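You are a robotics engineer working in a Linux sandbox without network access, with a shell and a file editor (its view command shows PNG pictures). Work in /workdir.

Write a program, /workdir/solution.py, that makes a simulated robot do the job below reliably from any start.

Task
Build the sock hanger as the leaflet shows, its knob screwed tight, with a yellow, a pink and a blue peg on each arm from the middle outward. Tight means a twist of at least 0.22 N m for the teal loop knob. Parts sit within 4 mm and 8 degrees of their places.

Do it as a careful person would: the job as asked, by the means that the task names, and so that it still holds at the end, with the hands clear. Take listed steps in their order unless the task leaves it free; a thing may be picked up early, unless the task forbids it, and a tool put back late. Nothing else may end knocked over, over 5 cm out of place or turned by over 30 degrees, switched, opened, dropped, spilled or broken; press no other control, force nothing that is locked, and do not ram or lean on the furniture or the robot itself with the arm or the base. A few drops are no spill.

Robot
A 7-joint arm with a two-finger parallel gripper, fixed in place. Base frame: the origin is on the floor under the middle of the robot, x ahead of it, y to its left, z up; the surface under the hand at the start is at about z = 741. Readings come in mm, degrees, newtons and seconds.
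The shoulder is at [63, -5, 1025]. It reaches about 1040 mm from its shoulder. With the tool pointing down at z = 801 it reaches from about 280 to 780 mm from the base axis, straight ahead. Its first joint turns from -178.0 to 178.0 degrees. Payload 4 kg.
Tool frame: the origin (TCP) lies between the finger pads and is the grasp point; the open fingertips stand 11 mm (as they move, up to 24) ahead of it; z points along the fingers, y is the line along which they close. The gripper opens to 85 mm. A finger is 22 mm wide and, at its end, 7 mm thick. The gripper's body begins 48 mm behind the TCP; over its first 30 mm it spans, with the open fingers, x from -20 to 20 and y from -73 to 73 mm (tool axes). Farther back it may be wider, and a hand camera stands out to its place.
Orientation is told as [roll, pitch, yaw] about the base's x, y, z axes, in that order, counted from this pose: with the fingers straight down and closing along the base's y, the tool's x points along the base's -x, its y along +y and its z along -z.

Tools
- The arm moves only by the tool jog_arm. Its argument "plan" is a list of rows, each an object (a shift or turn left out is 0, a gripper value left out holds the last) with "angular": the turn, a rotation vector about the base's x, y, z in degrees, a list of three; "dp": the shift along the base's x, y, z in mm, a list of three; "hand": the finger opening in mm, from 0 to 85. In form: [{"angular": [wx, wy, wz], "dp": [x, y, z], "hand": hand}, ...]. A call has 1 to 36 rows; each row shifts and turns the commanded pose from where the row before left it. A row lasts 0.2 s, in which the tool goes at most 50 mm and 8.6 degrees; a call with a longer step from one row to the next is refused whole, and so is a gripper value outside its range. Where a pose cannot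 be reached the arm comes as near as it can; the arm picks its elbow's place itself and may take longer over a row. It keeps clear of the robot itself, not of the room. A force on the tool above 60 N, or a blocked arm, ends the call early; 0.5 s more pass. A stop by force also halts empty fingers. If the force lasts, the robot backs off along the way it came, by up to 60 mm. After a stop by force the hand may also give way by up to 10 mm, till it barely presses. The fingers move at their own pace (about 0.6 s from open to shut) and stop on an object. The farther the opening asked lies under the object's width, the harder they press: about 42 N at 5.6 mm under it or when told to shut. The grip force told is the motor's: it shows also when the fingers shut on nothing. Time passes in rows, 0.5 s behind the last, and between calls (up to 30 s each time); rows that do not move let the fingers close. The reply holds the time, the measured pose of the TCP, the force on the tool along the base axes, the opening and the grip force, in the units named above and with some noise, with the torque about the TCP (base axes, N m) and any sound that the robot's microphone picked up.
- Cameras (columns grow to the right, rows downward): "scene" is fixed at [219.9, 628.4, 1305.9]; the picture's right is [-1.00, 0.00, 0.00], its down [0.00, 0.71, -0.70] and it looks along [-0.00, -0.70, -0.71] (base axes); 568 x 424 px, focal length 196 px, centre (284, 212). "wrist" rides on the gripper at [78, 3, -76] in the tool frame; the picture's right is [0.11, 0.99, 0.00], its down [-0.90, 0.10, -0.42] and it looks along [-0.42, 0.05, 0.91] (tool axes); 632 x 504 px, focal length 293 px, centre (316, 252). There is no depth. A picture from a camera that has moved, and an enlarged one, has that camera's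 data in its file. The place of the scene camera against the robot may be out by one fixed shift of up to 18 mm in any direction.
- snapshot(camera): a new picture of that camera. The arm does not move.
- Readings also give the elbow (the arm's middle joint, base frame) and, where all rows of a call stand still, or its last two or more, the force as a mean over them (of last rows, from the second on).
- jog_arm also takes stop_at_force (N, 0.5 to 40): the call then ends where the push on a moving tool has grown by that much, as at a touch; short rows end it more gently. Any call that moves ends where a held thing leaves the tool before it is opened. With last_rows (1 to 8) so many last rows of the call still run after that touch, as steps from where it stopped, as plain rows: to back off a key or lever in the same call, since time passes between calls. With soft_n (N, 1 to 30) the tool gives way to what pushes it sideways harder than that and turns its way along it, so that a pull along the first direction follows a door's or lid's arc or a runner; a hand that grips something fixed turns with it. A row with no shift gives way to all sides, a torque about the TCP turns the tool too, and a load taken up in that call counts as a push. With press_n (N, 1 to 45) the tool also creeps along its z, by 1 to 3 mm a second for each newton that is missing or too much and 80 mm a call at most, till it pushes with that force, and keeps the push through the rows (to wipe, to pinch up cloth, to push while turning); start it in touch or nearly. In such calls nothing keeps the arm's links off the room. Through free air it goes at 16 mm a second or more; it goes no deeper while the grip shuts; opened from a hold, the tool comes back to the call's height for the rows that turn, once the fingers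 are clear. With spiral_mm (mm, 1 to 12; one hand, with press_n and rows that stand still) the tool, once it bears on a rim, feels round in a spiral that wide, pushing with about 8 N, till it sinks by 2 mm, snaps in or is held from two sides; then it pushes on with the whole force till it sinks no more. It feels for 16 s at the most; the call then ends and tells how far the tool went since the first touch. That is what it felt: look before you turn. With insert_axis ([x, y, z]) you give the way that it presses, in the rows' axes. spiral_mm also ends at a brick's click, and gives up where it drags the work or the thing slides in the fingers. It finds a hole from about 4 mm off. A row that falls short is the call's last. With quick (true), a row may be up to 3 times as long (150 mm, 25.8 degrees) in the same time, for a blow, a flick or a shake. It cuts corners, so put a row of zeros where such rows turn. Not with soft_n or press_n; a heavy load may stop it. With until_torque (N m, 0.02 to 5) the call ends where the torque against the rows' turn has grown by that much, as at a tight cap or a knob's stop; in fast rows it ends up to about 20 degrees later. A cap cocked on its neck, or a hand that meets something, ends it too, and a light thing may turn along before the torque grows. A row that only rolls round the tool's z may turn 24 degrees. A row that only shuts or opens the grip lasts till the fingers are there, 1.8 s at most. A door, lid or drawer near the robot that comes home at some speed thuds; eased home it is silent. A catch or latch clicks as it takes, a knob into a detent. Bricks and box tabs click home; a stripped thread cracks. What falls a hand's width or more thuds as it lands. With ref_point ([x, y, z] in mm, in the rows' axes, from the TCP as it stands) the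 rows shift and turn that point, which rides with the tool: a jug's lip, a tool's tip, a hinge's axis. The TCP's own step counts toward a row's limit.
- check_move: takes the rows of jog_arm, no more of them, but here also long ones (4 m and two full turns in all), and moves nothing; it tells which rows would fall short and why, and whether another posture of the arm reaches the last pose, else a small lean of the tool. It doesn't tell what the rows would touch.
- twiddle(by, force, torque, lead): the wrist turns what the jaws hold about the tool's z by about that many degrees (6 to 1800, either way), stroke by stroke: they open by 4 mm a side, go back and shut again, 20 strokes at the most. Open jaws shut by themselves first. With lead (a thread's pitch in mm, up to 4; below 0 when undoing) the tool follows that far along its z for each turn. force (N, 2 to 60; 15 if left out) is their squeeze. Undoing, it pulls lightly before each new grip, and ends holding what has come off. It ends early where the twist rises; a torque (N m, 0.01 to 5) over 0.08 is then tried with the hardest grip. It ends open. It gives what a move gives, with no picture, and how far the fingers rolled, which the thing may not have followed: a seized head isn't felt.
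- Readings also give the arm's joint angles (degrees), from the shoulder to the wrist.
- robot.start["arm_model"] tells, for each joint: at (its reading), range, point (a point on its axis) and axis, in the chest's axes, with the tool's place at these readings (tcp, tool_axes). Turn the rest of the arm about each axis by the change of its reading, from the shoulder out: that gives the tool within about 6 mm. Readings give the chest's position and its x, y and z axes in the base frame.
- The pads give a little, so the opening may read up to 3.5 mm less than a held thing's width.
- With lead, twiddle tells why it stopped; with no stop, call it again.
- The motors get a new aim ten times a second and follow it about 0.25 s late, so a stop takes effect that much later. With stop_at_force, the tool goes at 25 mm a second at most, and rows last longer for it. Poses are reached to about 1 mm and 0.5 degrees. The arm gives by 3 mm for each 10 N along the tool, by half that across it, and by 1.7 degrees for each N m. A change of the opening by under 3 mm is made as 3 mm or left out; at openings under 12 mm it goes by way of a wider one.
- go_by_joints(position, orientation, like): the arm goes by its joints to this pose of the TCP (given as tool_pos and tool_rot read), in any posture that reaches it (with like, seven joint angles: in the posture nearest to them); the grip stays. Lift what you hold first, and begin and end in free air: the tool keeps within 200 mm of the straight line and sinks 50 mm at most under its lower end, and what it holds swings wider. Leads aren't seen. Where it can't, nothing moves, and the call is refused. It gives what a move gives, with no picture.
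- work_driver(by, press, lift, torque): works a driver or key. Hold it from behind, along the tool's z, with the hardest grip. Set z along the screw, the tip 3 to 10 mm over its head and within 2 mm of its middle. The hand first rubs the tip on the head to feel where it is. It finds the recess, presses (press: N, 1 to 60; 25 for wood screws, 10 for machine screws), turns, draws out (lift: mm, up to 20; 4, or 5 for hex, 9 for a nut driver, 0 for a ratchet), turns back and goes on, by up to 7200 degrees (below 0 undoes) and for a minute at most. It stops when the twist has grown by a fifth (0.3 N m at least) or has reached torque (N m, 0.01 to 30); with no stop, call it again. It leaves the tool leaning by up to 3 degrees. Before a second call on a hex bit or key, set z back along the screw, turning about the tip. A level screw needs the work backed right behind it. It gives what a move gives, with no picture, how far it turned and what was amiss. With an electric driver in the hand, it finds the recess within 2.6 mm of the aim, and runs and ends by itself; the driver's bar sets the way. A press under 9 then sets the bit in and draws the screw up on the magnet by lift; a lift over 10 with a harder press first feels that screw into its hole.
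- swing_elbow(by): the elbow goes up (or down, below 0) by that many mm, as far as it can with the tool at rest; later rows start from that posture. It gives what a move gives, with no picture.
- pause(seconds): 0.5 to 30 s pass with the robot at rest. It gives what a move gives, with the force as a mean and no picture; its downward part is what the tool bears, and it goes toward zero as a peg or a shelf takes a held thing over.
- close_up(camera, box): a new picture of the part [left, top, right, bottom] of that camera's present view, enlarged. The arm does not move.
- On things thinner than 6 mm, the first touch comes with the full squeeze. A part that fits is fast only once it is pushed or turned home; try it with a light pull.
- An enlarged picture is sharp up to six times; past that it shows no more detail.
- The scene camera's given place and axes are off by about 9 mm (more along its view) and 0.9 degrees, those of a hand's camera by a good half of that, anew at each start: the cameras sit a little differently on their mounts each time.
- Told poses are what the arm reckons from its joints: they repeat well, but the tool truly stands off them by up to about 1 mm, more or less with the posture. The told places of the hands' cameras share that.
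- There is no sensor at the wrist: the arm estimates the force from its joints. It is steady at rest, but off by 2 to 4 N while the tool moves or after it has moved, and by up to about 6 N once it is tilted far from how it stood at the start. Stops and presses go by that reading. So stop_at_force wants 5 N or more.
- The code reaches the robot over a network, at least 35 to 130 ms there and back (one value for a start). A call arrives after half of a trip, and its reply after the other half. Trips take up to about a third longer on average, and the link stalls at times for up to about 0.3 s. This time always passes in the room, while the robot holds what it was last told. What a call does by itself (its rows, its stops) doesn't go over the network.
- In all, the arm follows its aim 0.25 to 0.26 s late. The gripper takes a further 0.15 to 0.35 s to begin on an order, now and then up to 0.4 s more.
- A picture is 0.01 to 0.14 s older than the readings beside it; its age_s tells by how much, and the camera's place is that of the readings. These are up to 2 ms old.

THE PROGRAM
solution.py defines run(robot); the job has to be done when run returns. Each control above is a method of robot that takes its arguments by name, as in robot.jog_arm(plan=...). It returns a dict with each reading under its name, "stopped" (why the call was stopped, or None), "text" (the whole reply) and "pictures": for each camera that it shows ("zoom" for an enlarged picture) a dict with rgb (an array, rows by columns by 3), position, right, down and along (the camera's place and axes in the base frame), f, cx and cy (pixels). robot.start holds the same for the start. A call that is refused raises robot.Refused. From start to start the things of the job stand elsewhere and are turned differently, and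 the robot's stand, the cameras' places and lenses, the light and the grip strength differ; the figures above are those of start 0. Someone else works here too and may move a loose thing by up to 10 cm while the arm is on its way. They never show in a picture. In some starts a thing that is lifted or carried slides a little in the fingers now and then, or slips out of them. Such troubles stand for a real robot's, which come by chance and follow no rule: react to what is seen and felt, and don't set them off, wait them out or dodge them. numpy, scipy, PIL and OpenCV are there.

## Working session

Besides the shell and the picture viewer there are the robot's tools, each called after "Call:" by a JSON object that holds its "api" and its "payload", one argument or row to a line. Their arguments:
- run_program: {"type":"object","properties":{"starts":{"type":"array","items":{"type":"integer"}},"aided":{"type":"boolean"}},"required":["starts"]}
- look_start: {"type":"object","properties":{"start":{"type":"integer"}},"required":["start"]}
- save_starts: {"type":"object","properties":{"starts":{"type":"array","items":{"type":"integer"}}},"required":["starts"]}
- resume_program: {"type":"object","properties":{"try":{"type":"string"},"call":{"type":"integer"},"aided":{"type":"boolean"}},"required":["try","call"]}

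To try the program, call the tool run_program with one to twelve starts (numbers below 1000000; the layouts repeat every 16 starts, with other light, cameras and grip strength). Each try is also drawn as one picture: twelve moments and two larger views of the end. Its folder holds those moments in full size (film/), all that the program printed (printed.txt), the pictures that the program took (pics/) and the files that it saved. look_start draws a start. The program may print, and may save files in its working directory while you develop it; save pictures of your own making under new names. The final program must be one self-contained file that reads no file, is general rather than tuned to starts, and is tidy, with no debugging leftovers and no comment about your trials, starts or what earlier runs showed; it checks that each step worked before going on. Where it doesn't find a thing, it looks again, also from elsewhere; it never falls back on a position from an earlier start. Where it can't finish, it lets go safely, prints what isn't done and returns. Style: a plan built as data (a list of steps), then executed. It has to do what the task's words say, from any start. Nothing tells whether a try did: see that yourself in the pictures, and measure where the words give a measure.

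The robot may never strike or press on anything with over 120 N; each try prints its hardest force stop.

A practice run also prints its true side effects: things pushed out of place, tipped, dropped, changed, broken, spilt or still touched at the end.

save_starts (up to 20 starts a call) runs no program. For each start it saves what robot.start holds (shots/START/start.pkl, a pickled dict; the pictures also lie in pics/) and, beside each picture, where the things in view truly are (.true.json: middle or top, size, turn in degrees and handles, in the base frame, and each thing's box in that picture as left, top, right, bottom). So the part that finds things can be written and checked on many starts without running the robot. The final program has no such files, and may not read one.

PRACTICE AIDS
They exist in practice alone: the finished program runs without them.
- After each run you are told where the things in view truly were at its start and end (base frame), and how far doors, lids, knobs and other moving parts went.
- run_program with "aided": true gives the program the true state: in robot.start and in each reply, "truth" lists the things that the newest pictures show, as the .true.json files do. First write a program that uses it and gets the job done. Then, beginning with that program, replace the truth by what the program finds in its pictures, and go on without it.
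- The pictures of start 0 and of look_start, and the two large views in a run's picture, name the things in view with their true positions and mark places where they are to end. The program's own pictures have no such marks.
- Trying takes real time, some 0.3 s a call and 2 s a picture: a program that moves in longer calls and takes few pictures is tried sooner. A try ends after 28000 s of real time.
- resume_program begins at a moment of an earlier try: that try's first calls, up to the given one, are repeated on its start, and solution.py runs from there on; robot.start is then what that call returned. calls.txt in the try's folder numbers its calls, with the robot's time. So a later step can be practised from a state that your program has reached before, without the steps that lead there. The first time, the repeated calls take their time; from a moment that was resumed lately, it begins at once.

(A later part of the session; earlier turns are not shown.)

```bash
cd /workdir && wc -l src/* && cat src/00_head.py src/10_shapes.py src/15_kinds.py
```

```text
    83 src/00_head.py
   316 src/10_shapes.py
   155 src/15_kinds.py
   240 src/20_vision.py
   115 src/25_search.py
   164 src/30_scene.py
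   240 src/40_arm.py
   129 src/50_pilot.py
   183 src/60_scout.py
   181 src/65_planner.py
   221 src/70_handler.py
   319 src/80_builder.py
  2346 total
"""Builds the standing sock hanger: four arms, the cover, the knob, then twelve pegs.

Every thing is a union of convex solids. Its pose comes from fitting that model's edges to
pictures of the wrist camera, which is first calibrated on the hub. The same models serve to
choose grips that are in reach and clear of the surroundings. Lengths are mm, angles degrees.
"""
import contextlib
import copy
import functools
import itertools
from dataclasses import dataclass, field

import cv2
import numpy as np
from scipy.optimize import least_squares
from scipy.spatial import ConvexHull
from scipy.spatial.distance import cdist
from scipy.spatial.transform import Rotation

UP = np.array([0.0, 0.0, 1.0])
DOWN = np.diag([-1.0, 1.0, -1.0, 1.0])
ROUGH_TABLE = 741.0
ROUGH_CAMERA = (78.0, 0.0, -76.0)


class Trouble(Exception):
    """A step did not work out."""


# ---------------------------------------------------------------- poses

def pose(rotation=np.eye(3), place=(0, 0, 0)):
    frame = np.eye(4)
    frame[:3, :3] = rotation
    frame[:3, 3] = place
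    return frame


def shift(x=0.0, y=0.0, z=0.0):
    return pose(place=(x, y, z))


def turn(x=0.0, y=0.0, z=0.0):
    return pose(cv2.Rodrigues(np.radians([x, y, z], dtype=float))[0])


def inverse(frame):
    return np.linalg.inv(frame)


def carry(frame, points):
    return np.asarray(points, float) @ frame[:3, :3].T + frame[:3, 3]


def unit(vectors):
    return vectors / (np.linalg.norm(vectors, axis=-1, keepdims=True) + 1e-12)


def turn_between(start, end):
    """The rotation vector, in base axes, that takes one frame's axes to the other's."""
    return Rotation.from_matrix(end[:3, :3] @ start[:3, :3].T).as_rotvec(degrees=True)


def gap(start, end):
    """Distance and angle between two frames."""
    return np.linalg.norm(end[:3, 3] - start[:3, 3]), np.linalg.norm(turn_between(start, end))


def angle(a, b):
    return np.degrees(np.arccos(np.clip(unit(a) @ unit(b), -1, 1)))


def swing(a, b):
    """The shortest rotation that takes direction a to direction b."""
    return turn(*(unit(np.cross(a, b)) * angle(a, b)))


def bearing(vector):
    return np.degrees(np.arctan2(vector[1], vector[0]))


def wrap(degrees):
    return (degrees + 180) % 360 - 180
# ---------------------------------------------------------------- shapes

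ROOMY = 25.0


class Solid:
    """The convex hull of some points."""

    def __init__(self, points):
        self.hull = hull = ConvexHull(points)
        self.points = hull.points[hull.vertices]
        self.planes = hull.equations[np.unique(hull.equations.round(3), axis=0, return_index=True)[1]]
        self.middle = (self.points.min(0) + self.points.max(0)) / 2
        self.radius = np.linalg.norm(self.points - self.middle, axis=1).max()

    def creases(self):
        """The two ends of every edge."""
        hull = self.hull
        for face, corner in np.argwhere(hull.neighbors > np.arange(len(hull.neighbors))[:, None]):
            if hull.equations[face, :3] @ hull.equations[hull.neighbors[face, corner], :3] < 0.999:
                yield hull.points[np.delete(hull.simplices[face], corner)]

    def distance(self, points):
        """A lower bound of each point's distance; negative inside."""
        return (points @ self.planes[:, :3].T + self.planes[:, 3]).max(1)

    def crossed(self, eye, points, margin, beyond=1.0):
        """Which sight lines from the eye to the points pass through the solid grown by margin."""
        rays = points - eye
        aside = np.linalg.norm(np.cross(unit(rays), self.middle - eye), axis=1)
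        near = aside < self.radius + 2 * abs(margin)
        if near.any():
            room = margin - self.planes[:, :3] @ eye - self.planes[:, 3]
            speed = rays[near] @ self.planes[:, :3].T + 1e-12
            enter = np.where(speed < 0, room / speed, 0).max(1)
            leave = np.where(speed > 0, room / speed, beyond).min(1)
            near[near] = np.maximum(enter, 0) < np.minimum(leave, beyond)
        return near


@dataclass
class Rim:
    """A sharp border, given anticlockwise about z, of a face that looks along +z or -z."""
    corners: np.ndarray
    facing: int = 1
    hole: bool = True


@dataclass
class Shape:
    """Solids whose outline is fitted, rims of its faces, and solids that only take up room.

    If distinct, each solid's outline also counts where another of them lies behind it.
    """
    colour: str
    solids: list
    rims: list = field(default_factory=list)
    extras: list = field(default_factory=list)
    distinct: bool = False

    @property
    def bulk(self):
        return self.solids + self.extras

    def points(self):
        return np.vstack([solid.points for solid in self.solids])

    def middle(self):
        return (self.points.min(0) + self.points.max(0)) / 2

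    def wire(self):
        """Points along all edges."""
        return thinned(np.vstack([solid.points for solid in self.bulk]
                                 + [np.linspace(a, b, int(np.linalg.norm(b - a) / 4) + 2)
                                    for solid in self.bulk for a, b in solid.creases()]), 4)

    def core(self):
        """Points well inside."""
        return thinned(np.vstack([0.25 * solid.middle + 0.75 * np.linspace(a, b, 9)
                                  for solid in self.solids for a, b in solid.creases()]), 4)

    def bounds(self):
        return self.wire.min(0), self.wire.max(0)

    def case(self):
        return box(*zip(*self.bounds))

    def distance(self, points):
        """How near the nearest of the points comes, up to ROOMY; negative inside."""
        low, high = self.bounds
        points = points[np.all((points > low - ROOMY) & (points < high + ROOMY), axis=1)]
        return min([ROOMY] + [solid.distance(points).min() for solid in self.bulk if len(points)])


def thinned(points, spacing):
    return points[np.unique((points / spacing).round(), axis=0, return_index=True)[1]]


def circle(radius, z, count=32):
    around = np.linspace(0, 2 * np.pi, count, endpoint=False)
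    return np.c_[radius * np.cos(around), radius * np.sin(around), np.full(count, z)]


def rectangle(length, width, z, x=0.0, rounding=0.0):
    corners = []
    for quarter, (sx, sy) in enumerate(((1, 1), (-1, 1), (-1, -1), (1, -1))):
        for a in np.radians(90 * quarter + np.linspace(0, 90, 4 if rounding else 1)):
            corners.append((x + sx * (length / 2 - rounding) + rounding * np.cos(a),
                            sy * (width / 2 - rounding) + rounding * np.sin(a), z))
    return np.array(corners)


def box(xs, ys, zs):
    return Solid(np.array(list(itertools.product(xs, ys, zs)), float))


HUB_RADIUS, HUB_DEPTH, HUB_HEIGHT = 38.27, 27.2, 159.8
FOOT_RADIUS, FOOT_HEIGHT, POLE_RADIUS = 72.3, 11.1, 13.0
STUD_RADIUS, STUD_HEIGHT = 3.0, 34.3
SOCKET_OFFSET, SOCKET_LENGTH, SOCKET_WIDTH = 23.1, 14.37, 16.31
BAR_START, BAR_END, BAR_WIDTH, BAR_HEIGHT, BAR_ROUNDING = -9.1, 144.9, 25.1, 11.4, 4.8
BAR_MIDDLE = (BAR_START + BAR_END) / 2
TENON_LENGTH, TENON_WIDTH, TENON_DEPTH, TENON_CHAMFER = 13.5, 15.4, 23.1, 1.9
SLOT_FIRST, SLOT_PITCH, SLOT_LENGTH, SLOT_WIDTH = 49.25, 38.65, 10.9, 15.7
COVER_RADIUS, COVER_HEIGHT, COVER_HOLE = 27.5, 8.5, 5.55
KNOB_RADIUS, KNOB_HEIGHT, KNOB_CHAMFER, KNOB_LEAD_IN = 16.3, 20.75, 2.0, 8.0
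LOOP_RADIUS, LOOP_WIRE, LOOP_HEIGHT = 11.35, 2.6, 29.6
HEAD_THICKNESS, HEAD_WIDTH, HEAD_HEIGHT, HEAD_ROUNDING = 11.55, 24.1, 13.5, 2.0
SHANK_THICKNESS, SHANK_WIDTH, SHANK_LENGTH, NECK_LENGTH = 9.4, 14.3, 50.0, 11.3
WAIST_WIDTH, WAIST_DEPTH, JAW_WIDTH, JAW_DEPTH, TIP_WIDTH = 10.65, 28.2, 11.7, 41.4, 6.4
MAT_LENGTH, MAT_WIDTH, MAT_BORDER, MAT_HEIGHT = 246.0, 198.0, 4.0, 10.0
WALL_NEAR, WALL_FAR, WALL_WIDTH, WALL_HEIGHT = -84.6, 26.0, 7.5, 26.5
POST_X, POST_Y, POST_RADIUS, POST_HEIGHT, PIN_RADIUS, PIN_HEIGHT = 98.0, 48.0, 14.0, 7.5, 4.5, 24.0
RAIL_PITCH, RAIL_WIDTH, RAIL_HEIGHT, PEG_PITCH = 81.8, 27.0, 57.6, 48.4
LEAFLET_WIDTH, LEAFLET_HEIGHT, LEAFLET_LEAN = 430.0, 305.0, 30.0


def hull_of(scale, *rings):
    return Solid(scale * np.vstack(rings))


def stand_shape(scale):
    socket = scale * rectangle(SOCKET_LENGTH, SOCKET_WIDTH, 0, SOCKET_OFFSET)
    return Shape(
        "white",
        [hull_of(scale, circle(HUB_RADIUS, 0, 48), circle(HUB_RADIUS, -HUB_DEPTH, 48))],
        [Rim(carry(turn(z=90 * side), socket)) for side in range(4)],
        [hull_of(scale, circle(STUD_RADIUS + 1, 0.5, 8), circle(STUD_RADIUS + 1, STUD_HEIGHT, 8)),
         hull_of(scale, circle(POLE_RADIUS, -HUB_DEPTH - 1, 8), circle(POLE_RADIUS, -HUB_HEIGHT, 8))])


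def foot_shape(scale):
    return Shape("white", [hull_of(scale, circle(FOOT_RADIUS, FOOT_HEIGHT, 48), circle(FOOT_RADIUS - 9, 0, 12))])


def arm_shape(scale):
    bar = [rectangle(BAR_END - BAR_START, BAR_WIDTH, z, BAR_MIDDLE, BAR_ROUNDING) for z in (0, BAR_HEIGHT)]
    tenon = [rectangle(TENON_LENGTH - 2 * cut, TENON_WIDTH - 2 * cut, z)
             for cut, z in ((0, 1), (0, TENON_CHAMFER - TENON_DEPTH), (TENON_CHAMFER, -TENON_DEPTH))]
    slots = [Rim(scale * rectangle(SLOT_LENGTH, SLOT_WIDTH, z, SLOT_FIRST + SLOT_PITCH * slot), facing)
             for slot in range(3) for z, facing in ((BAR_HEIGHT, 1), (0, -1))]
    return Shape("teal", [hull_of(scale, *bar), hull_of(scale, *tenon)],
                 slots + [Rim(scale * bar[1], hole=False)])


def cover_shape(scale):
    disc = [circle(COVER_RADIUS, z, 48) for z in (0, COVER_HEIGHT)]
    return Shape("white", [hull_of(scale, *disc)],
                 [Rim(scale * circle(COVER_HOLE, COVER_HEIGHT, 16)), Rim(scale * disc[1], hole=False)])


def knob_shape(scale):
    body = hull_of(scale, circle(KNOB_RADIUS, 0), circle(KNOB_RADIUS, KNOB_HEIGHT - KNOB_CHAMFER),
                   circle(KNOB_RADIUS - KNOB_CHAMFER, KNOB_HEIGHT))
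    wire = circle(LOOP_WIRE, 0, 10) + (LOOP_RADIUS, 0, 0)
    cuts = [carry(shift(z=LOOP_HEIGHT) @ turn(y=a), wire) for a in range(0, 361, 20)]
    return Shape("teal", [body] + [hull_of(scale, *pair) for pair in zip(cuts, cuts[1:])])


def peg_shape(scale, colour):
    head = []
    for a in np.radians((0, 30, 60, 85)):
        inset, rise = HEAD_ROUNDING * (1 - np.cos(a)), HEAD_ROUNDING * (1 - np.sin(a))
        head += [rectangle(HEAD_THICKNESS - 2 * inset, HEAD_WIDTH - 2 * inset, z, 0, HEAD_ROUNDING - inset)
                 for z in (rise, HEAD_HEIGHT - rise)]
    root, neck, waist, jaw, tip = (rectangle(SHANK_THICKNESS, width, -depth) for width, depth in (
        (SHANK_WIDTH, -1), (SHANK_WIDTH, NECK_LENGTH), (WAIST_WIDTH, WAIST_DEPTH), (JAW_WIDTH, JAW_DEPTH),
        (TIP_WIDTH, SHANK_LENGTH)))
    return Shape(colour, [hull_of(scale, *head), hull_of(scale, root, neck, waist - UP / 2),
                          hull_of(scale, waist + UP / 2, jaw, tip)], distinct=True)


def mat_shape(scale, bars, width, height):
    """A dark mat on its board, with wooden bars across it."""
    def block(length, breadth, x, low, high):
        return hull_of(scale, rectangle(length, breadth, low, x), rectangle(length, breadth, high, x))

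    return Shape("dark", [block(MAT_LENGTH, MAT_WIDTH, 0, -0.1, 0)],
                 [Rim(scale * rectangle(width, MAT_WIDTH, height, x)) for x in bars],
                 [block(width - 0.4, MAT_WIDTH - 0.4, x, 0, height - 0.2) for x in bars]
                 + [block(MAT_LENGTH + 2 * MAT_BORDER, MAT_WIDTH + 2 * MAT_BORDER, 0, -MAT_HEIGHT, -0.3)])


def tray_shape(scale):
    return mat_shape(scale, (WALL_NEAR, WALL_FAR), WALL_WIDTH, WALL_HEIGHT)


def post_shape(scale):
    """The cover's holder, in the tray's frame."""
    def post(radius, height):
        return hull_of(scale, *(circle(radius, z, 8) + (POST_X, POST_Y, 0) for z in (0, height)))

    return Shape("any", [post(POST_RADIUS, POST_HEIGHT), post(PIN_RADIUS, PIN_HEIGHT)])


def rack_shape(scale):
    return mat_shape(scale, (-RAIL_PITCH, 0, RAIL_PITCH), RAIL_WIDTH, RAIL_HEIGHT)


def leaflet_shape():
    """A board that leans back toward +x."""
    board = box((0, 2), (-LEAFLET_WIDTH / 2, LEAFLET_WIDTH / 2), (0, LEAFLET_HEIGHT))
    return Shape("white", [Solid(carry(turn(y=LEAFLET_LEAN), board.points))])


@dataclass(eq=False)
class Thing:
    """A shape at a pose in the base frame."""
    kind: str
    shape: Shape
    frame: np.ndarray
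    quality: float = 1.0

    @property
    def middle(self):
        return carry(self.frame, self.shape.middle)

    @property
    def points(self):
        return carry(self.frame, self.shape.points)

    @property
    def bottom(self):
        return carry(self.frame, self.shape.wire)[:, 2].min()

    @property
    def radius(self):
        return np.linalg.norm(self.shape.points - self.shape.middle, axis=1).max()

    def at(self, frame, quality=1.0):
        return Thing(self.kind, self.shape, frame, quality)

    def clearance(self, other):
        cases = self.shape.case, other.shape.case
        apart = carry(self.frame, cases[0].middle) - carry(other.frame, cases[1].middle)
        if apart @ apart > (cases[0].radius + cases[1].radius + ROOMY) ** 2:
            return ROOMY
        relative = inverse(self.frame) @ other.frame
        corners = carry(relative, other.shape.case.points)
        low, high = self.shape.bounds
        if max(*(low - corners.max(0)), *(corners.min(0) - high)) > ROOMY:
            return ROOMY
        return min(self.shape.distance(carry(relative, other.shape.wire)),
                   other.shape.distance(carry(inverse(relative), self.shape.wire)))

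    def hides(self, eye, points, margin, beyond=1.0):
        back = inverse(self.frame)
        eye, points = carry(back, eye), carry(back, points)
        hidden = self.shape.case.crossed(eye, points, 2 * margin, beyond)
        if hidden.any():
            hidden[hidden] = np.any([solid.crossed(eye, points[hidden], margin, beyond) for solid in self.shape.bulk], 0)
        return hidden


def best(things):
    return max(things, key=lambda thing: thing.quality)


def fingertip(opening):
    """How far the fingertips stand ahead of the TCP; they swing on a parallel linkage."""
    return np.sqrt(57.2 ** 2 - (min(opening, 85) / 2 - 5.5) ** 2) - 33.2


@functools.cache
def finger_shape(opening):
    half, tip = opening / 2, fingertip(opening)
    solids = []
    for side in (-1, 1):
        link = [(x, side * y, z) for x in (-19, 19)
                for y, z in ((half + 2, tip - 46), (half + 28, tip - 46), (half / 4 + 64, -72), (5, -70))]
        solids += [box((-11, 11), (side * half, side * (half + 7)), (tip - 38, tip)),
                   box((-8, 8), (side * (half + 6), side * (half + 14)), (tip - 50, tip - 7)),
                   Solid(np.array(link))]
    return Shape("black", solids)


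@functools.cache
def hand_shape(opening):
    """The fingers and, with room to spare, the gripper's body, the wrist and the cameras."""
    body = [box((-23, 23), (-48, 48), (-80, -46)), hull_of(1, circle(52, -72, 12), circle(58, -365, 12)),
            box((-68, -30), (-24, 24), (-120, -64)), box((56, 110), (-26, 26), (-118, -60)),
            box((40, 88), (-54, 54), (-176, -119))]
    return Shape("black", finger_shape(opening).solids, extras=body)


def hand_at(frame, opening):
    return Thing("hand", hand_shape(round(min(opening, 85))), frame)


FOREARM = Shape("any", [hull_of(1, circle(50, 0, 8), circle(70, -320, 8))])
# ---------------------------------------------------------------- the kit

PEGS = ("yellow peg", "pink peg", "blue peg")
BOTH_WAYS = (0, -12, 12, -24, 24, -35, 35, -45, 45)
STEEP = (35, 45, 53)
ALL_ROUND = tuple(range(0, 360, 15))


@dataclass(eq=False)
class Grip:
    """The tool's frame in a part's frame; a part met at a skew turns as the fingers close."""
    frame: np.ndarray
    width: float
    cost: float
    skew: bool = False


def grips(floor, width, tilts, cost=0.0, cants=(0,)):
    """Grips from above that close along the y of the frame floor and reach down to its origin.

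    A tilt is a lean about the closing line, a cant a lean across it.
    """
    found = []
    for tilt, cant, flip in itertools.product(tilts, cants, (0, 180)):
        corner = 11 * np.sin(np.radians(tilt))
        frame = (floor @ turn(x=cant) @ shift(corner, 0, abs(corner)) @ turn(y=-tilt) @ turn(z=flip) @ DOWN
                 @ shift(z=-fingertip(width)))
        found.append(Grip(frame, width, cost + (tilt / 45) ** 2 + abs(cant) / 10))
    return found


def skew_grips(floor, width, skews, cost):
    """Grips that are turned by the skews about the floor's z."""
    return [Grip(grip.frame, grip.width, grip.cost, True) for skew in skews for way in (-skew, skew)
            for grip in grips(floor @ turn(z=way), width + 0.55 * skew, (0, -24, 24, -45, 45), cost + skew / 20)]


def end_on(grip):
    """Whether, with the tool at this frame of a peg, the camera looks along the shank."""
    return angle(carry(grip, ROUGH_CAMERA), UP) < 25


@dataclass
class Lie:
    """How a part is turned as it is let go and once it has settled; an arm may bridge the tray's walls."""
    released: np.ndarray
    settled: np.ndarray
    cost: float = 0.0
    bridging: bool = False


@dataclass
class Kind:
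    """A sort of thing.

    Each rest is a way it may be found lying, with the height of its middle over the table;
    twins are poses that look much the same, and spins the turns about its z that change nothing.
    Grips are firm enough for mounting it, holds only for laying it down anew in one of its lies.
    Pushes are ways for the shut fingers to bear on its top.
    """
    shape: Shape
    rests: list
    yaw_step: int
    twins: list = field(default_factory=list)
    spins: tuple = (0,)
    grips: list = field(default_factory=list)
    holds: list = field(default_factory=list)
    lies: list = field(default_factory=list)
    pushes: list = field(default_factory=list)


def pushes_on(height):
    return [push for spin in (0, 90) for push in grips(turn(z=spin) @ shift(z=height), 0, BOTH_WAYS)]


def stand_kind(scale):
    return Kind(stand_shape(scale), [], 90, grips=[
        grip for spin in (45, 135) for grip in grips(turn(z=spin) @ shift(z=-16), 2 * scale * HUB_RADIUS, (0, -12, 12))])


def arm_kind(scale):
    width, height = scale * BAR_WIDTH, scale * BAR_HEIGHT
    firm, holds = grips(shift(14, 0, 1.5), width, (0, -12, 12, -24, 24)), []
    faces = [(shift(z=-3), width, 0)] + [(shift(z=height / 2) @ turn(x=side) @ shift(z=-6), height, 1) for side in (-90, 90)]
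    undersides = [(shift(z=height - spare) @ turn(x=180), width, cost) for spare, cost in ((1.5, 0), (4.5, 2))]
    for x, (floor, across, cost) in itertools.product((32, 45, 60, 80, 105), faces):
        firm += grips(shift(x) @ floor, across, BOTH_WAYS, cost + x / 60)
    edges = [(floor @ shift(z=9), across, 2) for floor, across, _ in faces[1:]]
    for x, (floor, across, cost) in itertools.product((35, 65, 105), [faces[0], *undersides, *edges]):
        holds += grips(shift(x) @ floor, across, (0, -20, 20, -40, 40), cost + x / 60, (0, -15, 15, -24, 24, -33, 33))
    for grip in firm:
        camera_faces_away_from_hub = grip.frame[0, 0] > 0
        grip.cost += 3 * camera_faces_away_from_hub
    from_below = [shift(z=z) @ turn(x=180) for z in (-3, -10)]
    from_aside = [shift(z=z) @ turn(x=side) @ shift(z=-9) for z in (-10, -17) for side in (-90, 90)]
    for floor in from_below + from_aside:
        holds += grips(floor @ turn(z=90), scale * TENON_LENGTH, (*BOTH_WAYS, -53, 53), 1)
    for floor in from_below:
        holds += grips(floor, scale * TENON_WIDTH, (*BOTH_WAYS, -53, 53), 3)
    slope = turn(y=np.degrees(np.arctan(TENON_DEPTH / BAR_END)))
    lies = ([Lie(turn(x=roll), turn(), abs(roll) / 15, True) for roll in (0, -25, 25, -40, 40, -55, 55)]
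            + [Lie(lie, lie, cost) for lie, cost in ((slope, 0.5), (turn(x=-90), 5), (turn(x=90), 5), (turn(x=180), 12))])
    bar = shift(scale * BAR_MIDDLE, 0, height / 2)
    return Kind(arm_shape(scale), [(turn(), 30), (turn(y=12), 10), (turn(x=90), 18), (turn(x=-90), 18), (turn(x=180), 22)],
                5, [bar @ turn(*axis) @ inverse(bar) for axis in 180 * np.eye(3)], (0,), firm, holds, lies, pushes_on(height))


def cover_kind(scale):
    firm = [grip for spin in ALL_ROUND for z, cost in ((-2, 0), (1.5, 1.5))
            for grip in grips(turn(z=spin) @ shift(z=z), 2 * scale * COVER_RADIUS, (0, 12, 24, 30, 40, *STEEP), cost)]
    return Kind(cover_shape(scale), [(turn(), 21), (turn(), 8)], 180, [], ALL_ROUND, firm, [], [Lie(turn(), turn())])


def knob_kind(scale):
    width, length = 2 * scale * KNOB_RADIUS, scale * (LOOP_HEIGHT + LOOP_RADIUS + LOOP_WIRE)
    lying, firm, holds = turn(y=90), [], []
    for spin in ALL_ROUND:
        firm += grips(turn(z=spin) @ shift(z=4), width, (0, 12, 24))
        for z, cost in ((2, 0), (6, 0.5)):
            firm += grips(turn(z=spin) @ shift(-5, 0, z), width, STEEP, cost)
        holds += grips(turn(z=spin) @ shift(-5, 0, 10), width, (*STEEP, 62), 2)
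        for past, z, cost in ((10, 10, 0), (4, 10, 1.5), (4, 16, 2)):
            holds += grips(turn(z=spin) @ shift(past, 0, z) @ inverse(lying), width, BOTH_WAYS, cost)
        holds += skew_grips(turn(z=spin) @ shift(10, 0, 10) @ inverse(lying), width, (20,), 6)
        for past, aside in ((9, 0), (4, 0), (4, -6), (4, 6)):
            holds += grips(turn(z=spin) @ shift(past, aside, length / 2) @ inverse(lying) @ turn(z=90), length, (0,), 2 + abs(aside) / 6)
    return Kind(knob_shape(scale), [(turn(), 28)] + [(lying @ turn(z=a), 22) for a in (0, 60, 120)], 15,
                [turn(z=a) for a in (36, 72, 108, 144)], ALL_ROUND, firm, holds, [Lie(turn(), turn()), Lie(lying, lying, 2)])


def peg_kind(scale, colour):
    thickness, width, lying = scale * HEAD_THICKNESS, scale * HEAD_WIDTH, turn(y=90)
    firm = grips(turn(z=90) @ shift(z=2.5), thickness, BOTH_WAYS) + grips(shift(z=2.5), width, BOTH_WAYS, 1)
    for spin in (0, 180):
        firm += grips(turn(z=spin + 90) @ shift(-8, 0, 0), thickness, STEEP, 2)
        firm += grips(turn(z=spin) @ shift(-12, 0, -7.5), width, (35, 45), 2)
        for side, across, down in ((0, width, 4), (90, thickness, 6)):
            firm += grips(turn(z=spin + side) @ shift(down, 0, HEAD_HEIGHT / 2) @ inverse(lying), across, (*BOTH_WAYS, -53, 53), 4)
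    for grip in firm:
        grip.cost += end_on(grip.frame) * (7 if grip.width == width else 1.5)
    holds = []
    for floor in (turn(z=spin) @ shift(4) @ inverse(lying) for spin in (0, 180)):
        waist = shift(z=-scale * WAIST_DEPTH) @ floor, scale * JAW_WIDTH
        ends = shift(z=scale * (HEAD_HEIGHT - SHANK_LENGTH) / 2) @ floor @ turn(z=90), scale * (HEAD_HEIGHT + SHANK_LENGTH)
        holds += grips(*waist, BOTH_WAYS, 5) + grips(*ends, (*BOTH_WAYS, -6, 6), 6)
        holds += skew_grips(*waist, (15, 30, 45), 8) + skew_grips(*ends, (12,), 9)
    lies = [Lie(lie, lie, 3) for way in (-1, 1) for lie in (turn(y=90 * way), turn(x=82 * way))]
    return Kind(peg_shape(scale, colour), [(lying, 10)], 10, [turn(z=90)], (0, 180), firm, holds, lies, pushes_on(scale * HEAD_HEIGHT))


def kinds_of(scale):
    return {"tray": Kind(tray_shape(scale), [(turn(), MAT_HEIGHT)], 4, [turn(z=180)]),
            "rack": Kind(rack_shape(scale), [(turn(), MAT_HEIGHT)], 4),
            "stand": stand_kind(scale), "arm": arm_kind(scale), "cover": cover_kind(scale), "knob": knob_kind(scale),
            **{name: peg_kind(scale, name.split()[0]) for name in PEGS}}
```

```bash
cd /workdir && cat src/20_vision.py
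```

```text
# ---------------------------------------------------------------- pictures and model fitting

# Hue in degrees, its tolerance, and the saturations between which a colour starts to count.
COLOURS = {"teal": (153, 41, 0.13, 0.28), "blue": (223, 15, 0.12, 0.30), "pink": (336, 18, 0.10, 0.24)}


def likeness(rgb, colour, rare=False):
    """How well each pixel of an image agrees with a part's colour, from 0 to 1.

    Wood can be nearly yellow, so where that colour should be rare it has to stand out.
    """
    hue, saturation, value = cv2.split(cv2.cvtColor(np.asarray(rgb, np.float32), cv2.COLOR_RGB2HSV))
    if colour == "any":
        return np.ones_like(hue)
    if colour == "white":
        return np.clip((0.36 - saturation) / 0.16, 0, 1) * np.clip((value - 70) / 70, 0, 1)
    if colour == "dark":
        return np.clip((32 - saturation * (value + 40)) / 12, 0, 1) * np.clip((170 - value) / 40, 0, 1)
    if colour == "yellow":
        depth = saturation * hue * (np.abs(hue - 50) < 16)
        return np.clip((depth - max(20, np.percentile(depth, 92) if rare else 0)) / 6, 0, 1)
    centre, width, dull, vivid = COLOURS[colour]
    return (np.clip(1 + (width - np.abs(wrap(hue - centre))) / 11, 0, 1)
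            * np.clip((saturation - dull) / (vivid - dull), 0, 1) * np.clip((value - 10) / 15, 0, 1))


class View:
    """A picture with its pinhole camera; fix corrects the camera's told pose."""

    def __init__(self, picture, fix=np.eye(4), balance=(1, 1, 1)):
        left, _, right = np.linalg.svd(np.stack([picture[key] for key in ("right", "down", "along")], 1))
        self.told = pose(left @ right, picture["position"])
        self.raw = np.asarray(picture["rgb"], np.float32)
        self.size = np.array(self.raw.shape[1::-1])
        self.focus = picture["f"]
        self.centre = np.array([picture["cx"], picture["cy"]]) - 0.5
        self.tool = None
        self.blockers = []
        self.correct(fix, balance)

    def correct(self, fix, balance):
        self.frame, self.rgb, self.blurs = self.told @ fix, self.raw * np.float32(balance), {}

    @property
    def eye(self):
        return self.frame[:3, 3]

    def project(self, points, frame=None):
        local = carry(inverse(self.frame if frame is None else frame), points)
        return self.focus * local[..., :2] / np.maximum(local[..., 2:], 1) + self.centre

    def inside(self, pixels, border=3):
        return np.all((pixels > border) & (pixels < self.size - 1 - border), axis=-1)

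    def rays(self, pixels):
        flat = (np.asarray(pixels, float) - self.centre) / self.focus
        return np.concatenate([flat, np.ones_like(flat[..., :1])], -1) @ self.frame[:3, :3].T

    def on_level(self, pixels, z):
        rays = self.rays(pixels)
        return self.eye + rays * (z - self.eye[2]) / np.minimum(rays[..., 2:], -1e-3)

    def sample(self, pixels, blur=1):
        if blur not in self.blurs:
            self.blurs[blur] = cv2.GaussianBlur(self.rgb, (0, 0), blur)
        return cv2.remap(self.blurs[blur], np.asarray(pixels, np.float32), None, cv2.INTER_LINEAR,
                         borderMode=cv2.BORDER_REPLICATE)

    def shows(self, points, others=(), margin=1.0):
        """Which points lie in the picture with nothing known in front of them."""
        seen = self.inside(self.project(points))
        for thing in itertools.chain(self.blockers, others):
            seen &= ~thing.hides(self.eye, points, margin)
        return seen


def colours_at(points, views, others=()):
    """The colours of those points that the views show."""
    return np.vstack([view.sample(view.project(points)[None])[0][view.shows(points, others)] for view in views])


def along_loop(corners, spacing):
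    """Evenly spaced points of a closed polygon, and its direction at each."""
    sides = np.roll(corners, -1, 0) - corners
    lengths = np.linalg.norm(sides, axis=1) + 1e-9
    ends = np.cumsum(lengths)
    count = max(8, int(ends[-1] / spacing))
    walked = (np.arange(count) + 0.5) * ends[-1] / count
    side = np.searchsorted(ends, walked)
    return corners[side] + sides[side] * (1 - (ends[side] - walked) / lengths[side])[:, None], unit(sides[side])


def contour(shape, eye, spacing):
    """The shape's edges as seen from an eye in its own frame.

    Gives points, for each the direction across its sight line that leads off the coloured
    face, and whether it belongs to the outline.
    """
    ahead = swing(UP, shape.middle - eye + 1e-6)[:3, :3]
    points, tangents, owners = [], [], []
    for number, solid in enumerate(shape.solids):
        local = (solid.points - eye) @ ahead
        order = cv2.convexHull(np.float32(1000 * local[:, :2] / np.maximum(local[:, 2:], 1)), returnPoints=False)
        loop, direction = along_loop(solid.points[order[:, 0]], spacing)
        points.append(loop)
        tangents.append(direction)
        owners.append(np.full(len(loop), number))
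    for rim in shape.rims:
        if unit(eye - rim.corners.mean(0))[2] * rim.facing > 0.15:
            loop, direction = along_loop(rim.corners, spacing * (0.6 if rim.hole else 1))
            keep = rim.hole | (np.sum(np.cross(direction, UP) * unit(eye - loop), 1) > 0.15)
            points.append(loop[keep])
            tangents.append(direction[keep] * rim.facing * (1 if rim.hole else -1))
            owners.append(np.full(keep.sum(), -1))
    points, tangents, owners = np.vstack(points), np.vstack(tangents), np.concatenate(owners)
    outline, keep = owners >= 0, np.ones(len(points), bool)
    for number, solid in enumerate(shape.solids):
        foreign = outline & (owners != number)
        keep[foreign] &= ~solid.crossed(eye, points[foreign], 0.05, beyond=1.03 if shape.distinct else 9)
        keep[~outline] &= ~solid.crossed(eye, points[~outline], -0.1)
    for solid in shape.extras:
        keep &= ~solid.crossed(eye, points, 0)
    return points[keep], unit(np.cross(tangents, points - eye))[keep], outline[keep]


@dataclass
class Edges:
    """Model points, and for each the plane through the eye in which the picture shows it."""
    points: np.ndarray
    planes: np.ndarray
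    weights: np.ndarray

    def misses(self, in_camera):
        return np.sum(carry(in_camera, self.points) * self.planes, 1)


def find_edges(thing, view, reach, others=()):
    """Searches the picture, up to reach mm across the thing's contour, for its edges."""
    eye = carry(inverse(thing.frame), view.eye)
    per_mm = view.focus / np.linalg.norm(eye - thing.shape.middle)
    points, across, outline = contour(thing.shape, eye, max(0.7, 4 / per_mm, reach / 3))
    keep = view.shows(carry(thing.frame, points), others)
    if keep.sum() < 8:
        return Edges(np.zeros((0, 3)), np.zeros((0, 3)), np.zeros(0))
    points, across, outline = points[keep], across[keep], outline[keep]
    pixels = view.project(carry(thing.frame, points))
    planes = across @ thing.frame[:3, :3].T @ view.frame[:3, :3]
    normals = unit(planes[:, :2])
    tangents = normals[:, ::-1] * (-1, 1)

    span = max(2.5, reach * per_mm)
    step = max(0.75, span / 24)
    offsets = step * np.arange(-int(span / step) - 4, int(span / step) + 5)
    line = pixels[:, None] + offsets[:, None] * normals[:, None]
    profile = np.mean([view.sample(line + side * 1.5 * tangents[:, None], 0.8 if step < 1.6 else 1.6)
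                       for side in (-1, 0, 1)], axis=0)
    like = likeness(profile, thing.shape.colour)
    slope = np.linalg.norm(profile[:, 2:] - profile[:, :-2], axis=2)[:, 2:-2]
    within, without = like[:, :-8], like[:, 8:]
    if thing.shape.colour == "white":
        light = profile.mean(2)
        darker = np.clip((light[:, :-8] - light[:, 8:]) / 10, 0.1, 1)
        within = np.maximum(within, 0.4) * np.where(outline[:, None], 1, darker)
    if thing.shape.colour == "teal":
        # A glossy face seen at a slant mirrors the table, yet stays greener than it.
        green = (profile[..., 1] - profile[..., 0]) / (profile[..., 1] + profile[..., 0] + 20)
        within = np.maximum(within, np.clip(5 * (green[:, :-8] - np.maximum(green[:, 8:], -0.13)), 0, 0.4))
    contrast = slope[:, 1:-1] / (slope[:, 1:-1] + 3 + 0.06 * profile[:, 4:-4].max(2))
    peak = (slope[:, 1:-1] >= slope[:, :-2]) & (slope[:, 1:-1] > slope[:, 2:])
    strength = peak * contrast * (0.1 + 0.9 * within) * np.where(outline[:, None], 1 - 0.6 * without, 1)
    best = np.argmax(strength * np.exp(-0.5 * (offsets[4:-4] / span) ** 2), 1)
    each = np.arange(len(points))
    before, top, after = (slope[each, best + k] for k in range(3))
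    found = offsets[4:-4][best] + step * np.clip((before - after) / (2 * (before - 2 * top + after) - 1e-6), -1, 1)

    flat = (pixels + found[:, None] * normals - view.centre) / view.focus
    planes = unit(np.c_[normals, -np.sum(normals * flat, 1)])
    return Edges(points, planes, np.clip((strength[each, best] - 0.08) / 0.17, 0, 1))


def nudge(motion):
    return shift(*motion[:3]) @ turn(*motion[3:6])


def joint_edges(things, view, reach, others):
    """The edges of several things, in the frame of the first."""
    found = [find_edges(thing, view, reach, [other for other in (*others, *things) if other is not thing])
             for thing in things]
    points = [carry(inverse(things[0].frame) @ thing.frame, edges.points) for thing, edges in zip(things, found)]
    return Edges(np.vstack(points), np.vstack([edges.planes for edges in found]),
                 np.concatenate([edges.weights for edges in found]))


def fit(guess, views, slack=(8, 8, 8, 10, 10, 10), reach=5.0, others=(), axes=np.eye(4), riders=()):
    """Refines the pose of a thing, and of the riders that move with it, on one or more views.

    Slack is the expected error of the guess along and about the given axes. The result's
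    quality is the share of its visible contour that lies on edges of the pictures.
    """
    pivot = pose(axes[:3, :3], guess.middle)
    start = inverse(pivot) @ guess.frame
    stiffness = 1 / np.r_[slack, np.full(3 * len(views) - 3, 0.3)] ** 2
    state = np.zeros(len(stiffness))
    pixel = max(np.linalg.norm(view.eye - guess.middle) / view.focus for view in views)
    finest = max(2.0 if riders else 0.5, 2.5 * pixel)

    def frame_in(number):
        sway = state[3 + 3 * number:6 + 3 * number] if number else np.zeros(3)
        return shift(*sway) @ pivot @ nudge(state) @ start

    def things_in(number):
        return [thing.at(frame_in(number) @ inverse(guess.frame) @ thing.frame) for thing in (guess, *riders)]

    for span in np.r_[reach, np.geomspace(max(reach, finest), finest, 3 if riders else 5)]:
        edges = [joint_edges(things_in(k), view, span, others) for k, view in enumerate(views)]
        for tolerance in span * np.array([0.6, 0.4, 0.25, 0.18]):
            normal, pull = np.diag(stiffness), stiffness * state
            for k, (view, seen) in enumerate(zip(views, edges)):
                frame = frame_in(k)
                misses = seen.misses(inverse(view.frame) @ frame)
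                planes = seen.planes @ view.frame[:3, :3].T
                slopes = np.zeros((len(misses), len(state)))
                slopes[:, :3] = planes @ pivot[:3, :3]
                levers = carry(inverse(pivot) @ frame, seen.points) - state[:3]
                slopes[:, 3:6] = np.radians(np.cross(levers, slopes[:, :3]))
                if k:
                    slopes[:, 3 + 3 * k:6 + 3 * k] = planes
                weights = seen.weights / (1 + (misses / tolerance) ** 2) ** 2 / (2 * tolerance) ** 2
                normal += slopes.T @ (slopes * weights[:, None])
                pull += slopes.T @ (misses * weights)
            state -= np.linalg.solve(normal, pull)
    hits = np.concatenate([seen.weights * (np.abs(seen.misses(inverse(view.frame) @ frame_in(k))) < 0.5 * finest)
                           for k, (view, seen) in enumerate(zip(views, edges))])
    return guess.at(frame_in(0), hits.sum() / max(len(hits), 30))


def fill(thing, views, others=()):
    """The share of the thing's visible inside that has its colour."""
    colours = colours_at(carry(thing.frame, thing.shape.core), views, others)
    return likeness(colours[None], thing.shape.colour).mean() if len(colours) > 3 else 0.0
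```

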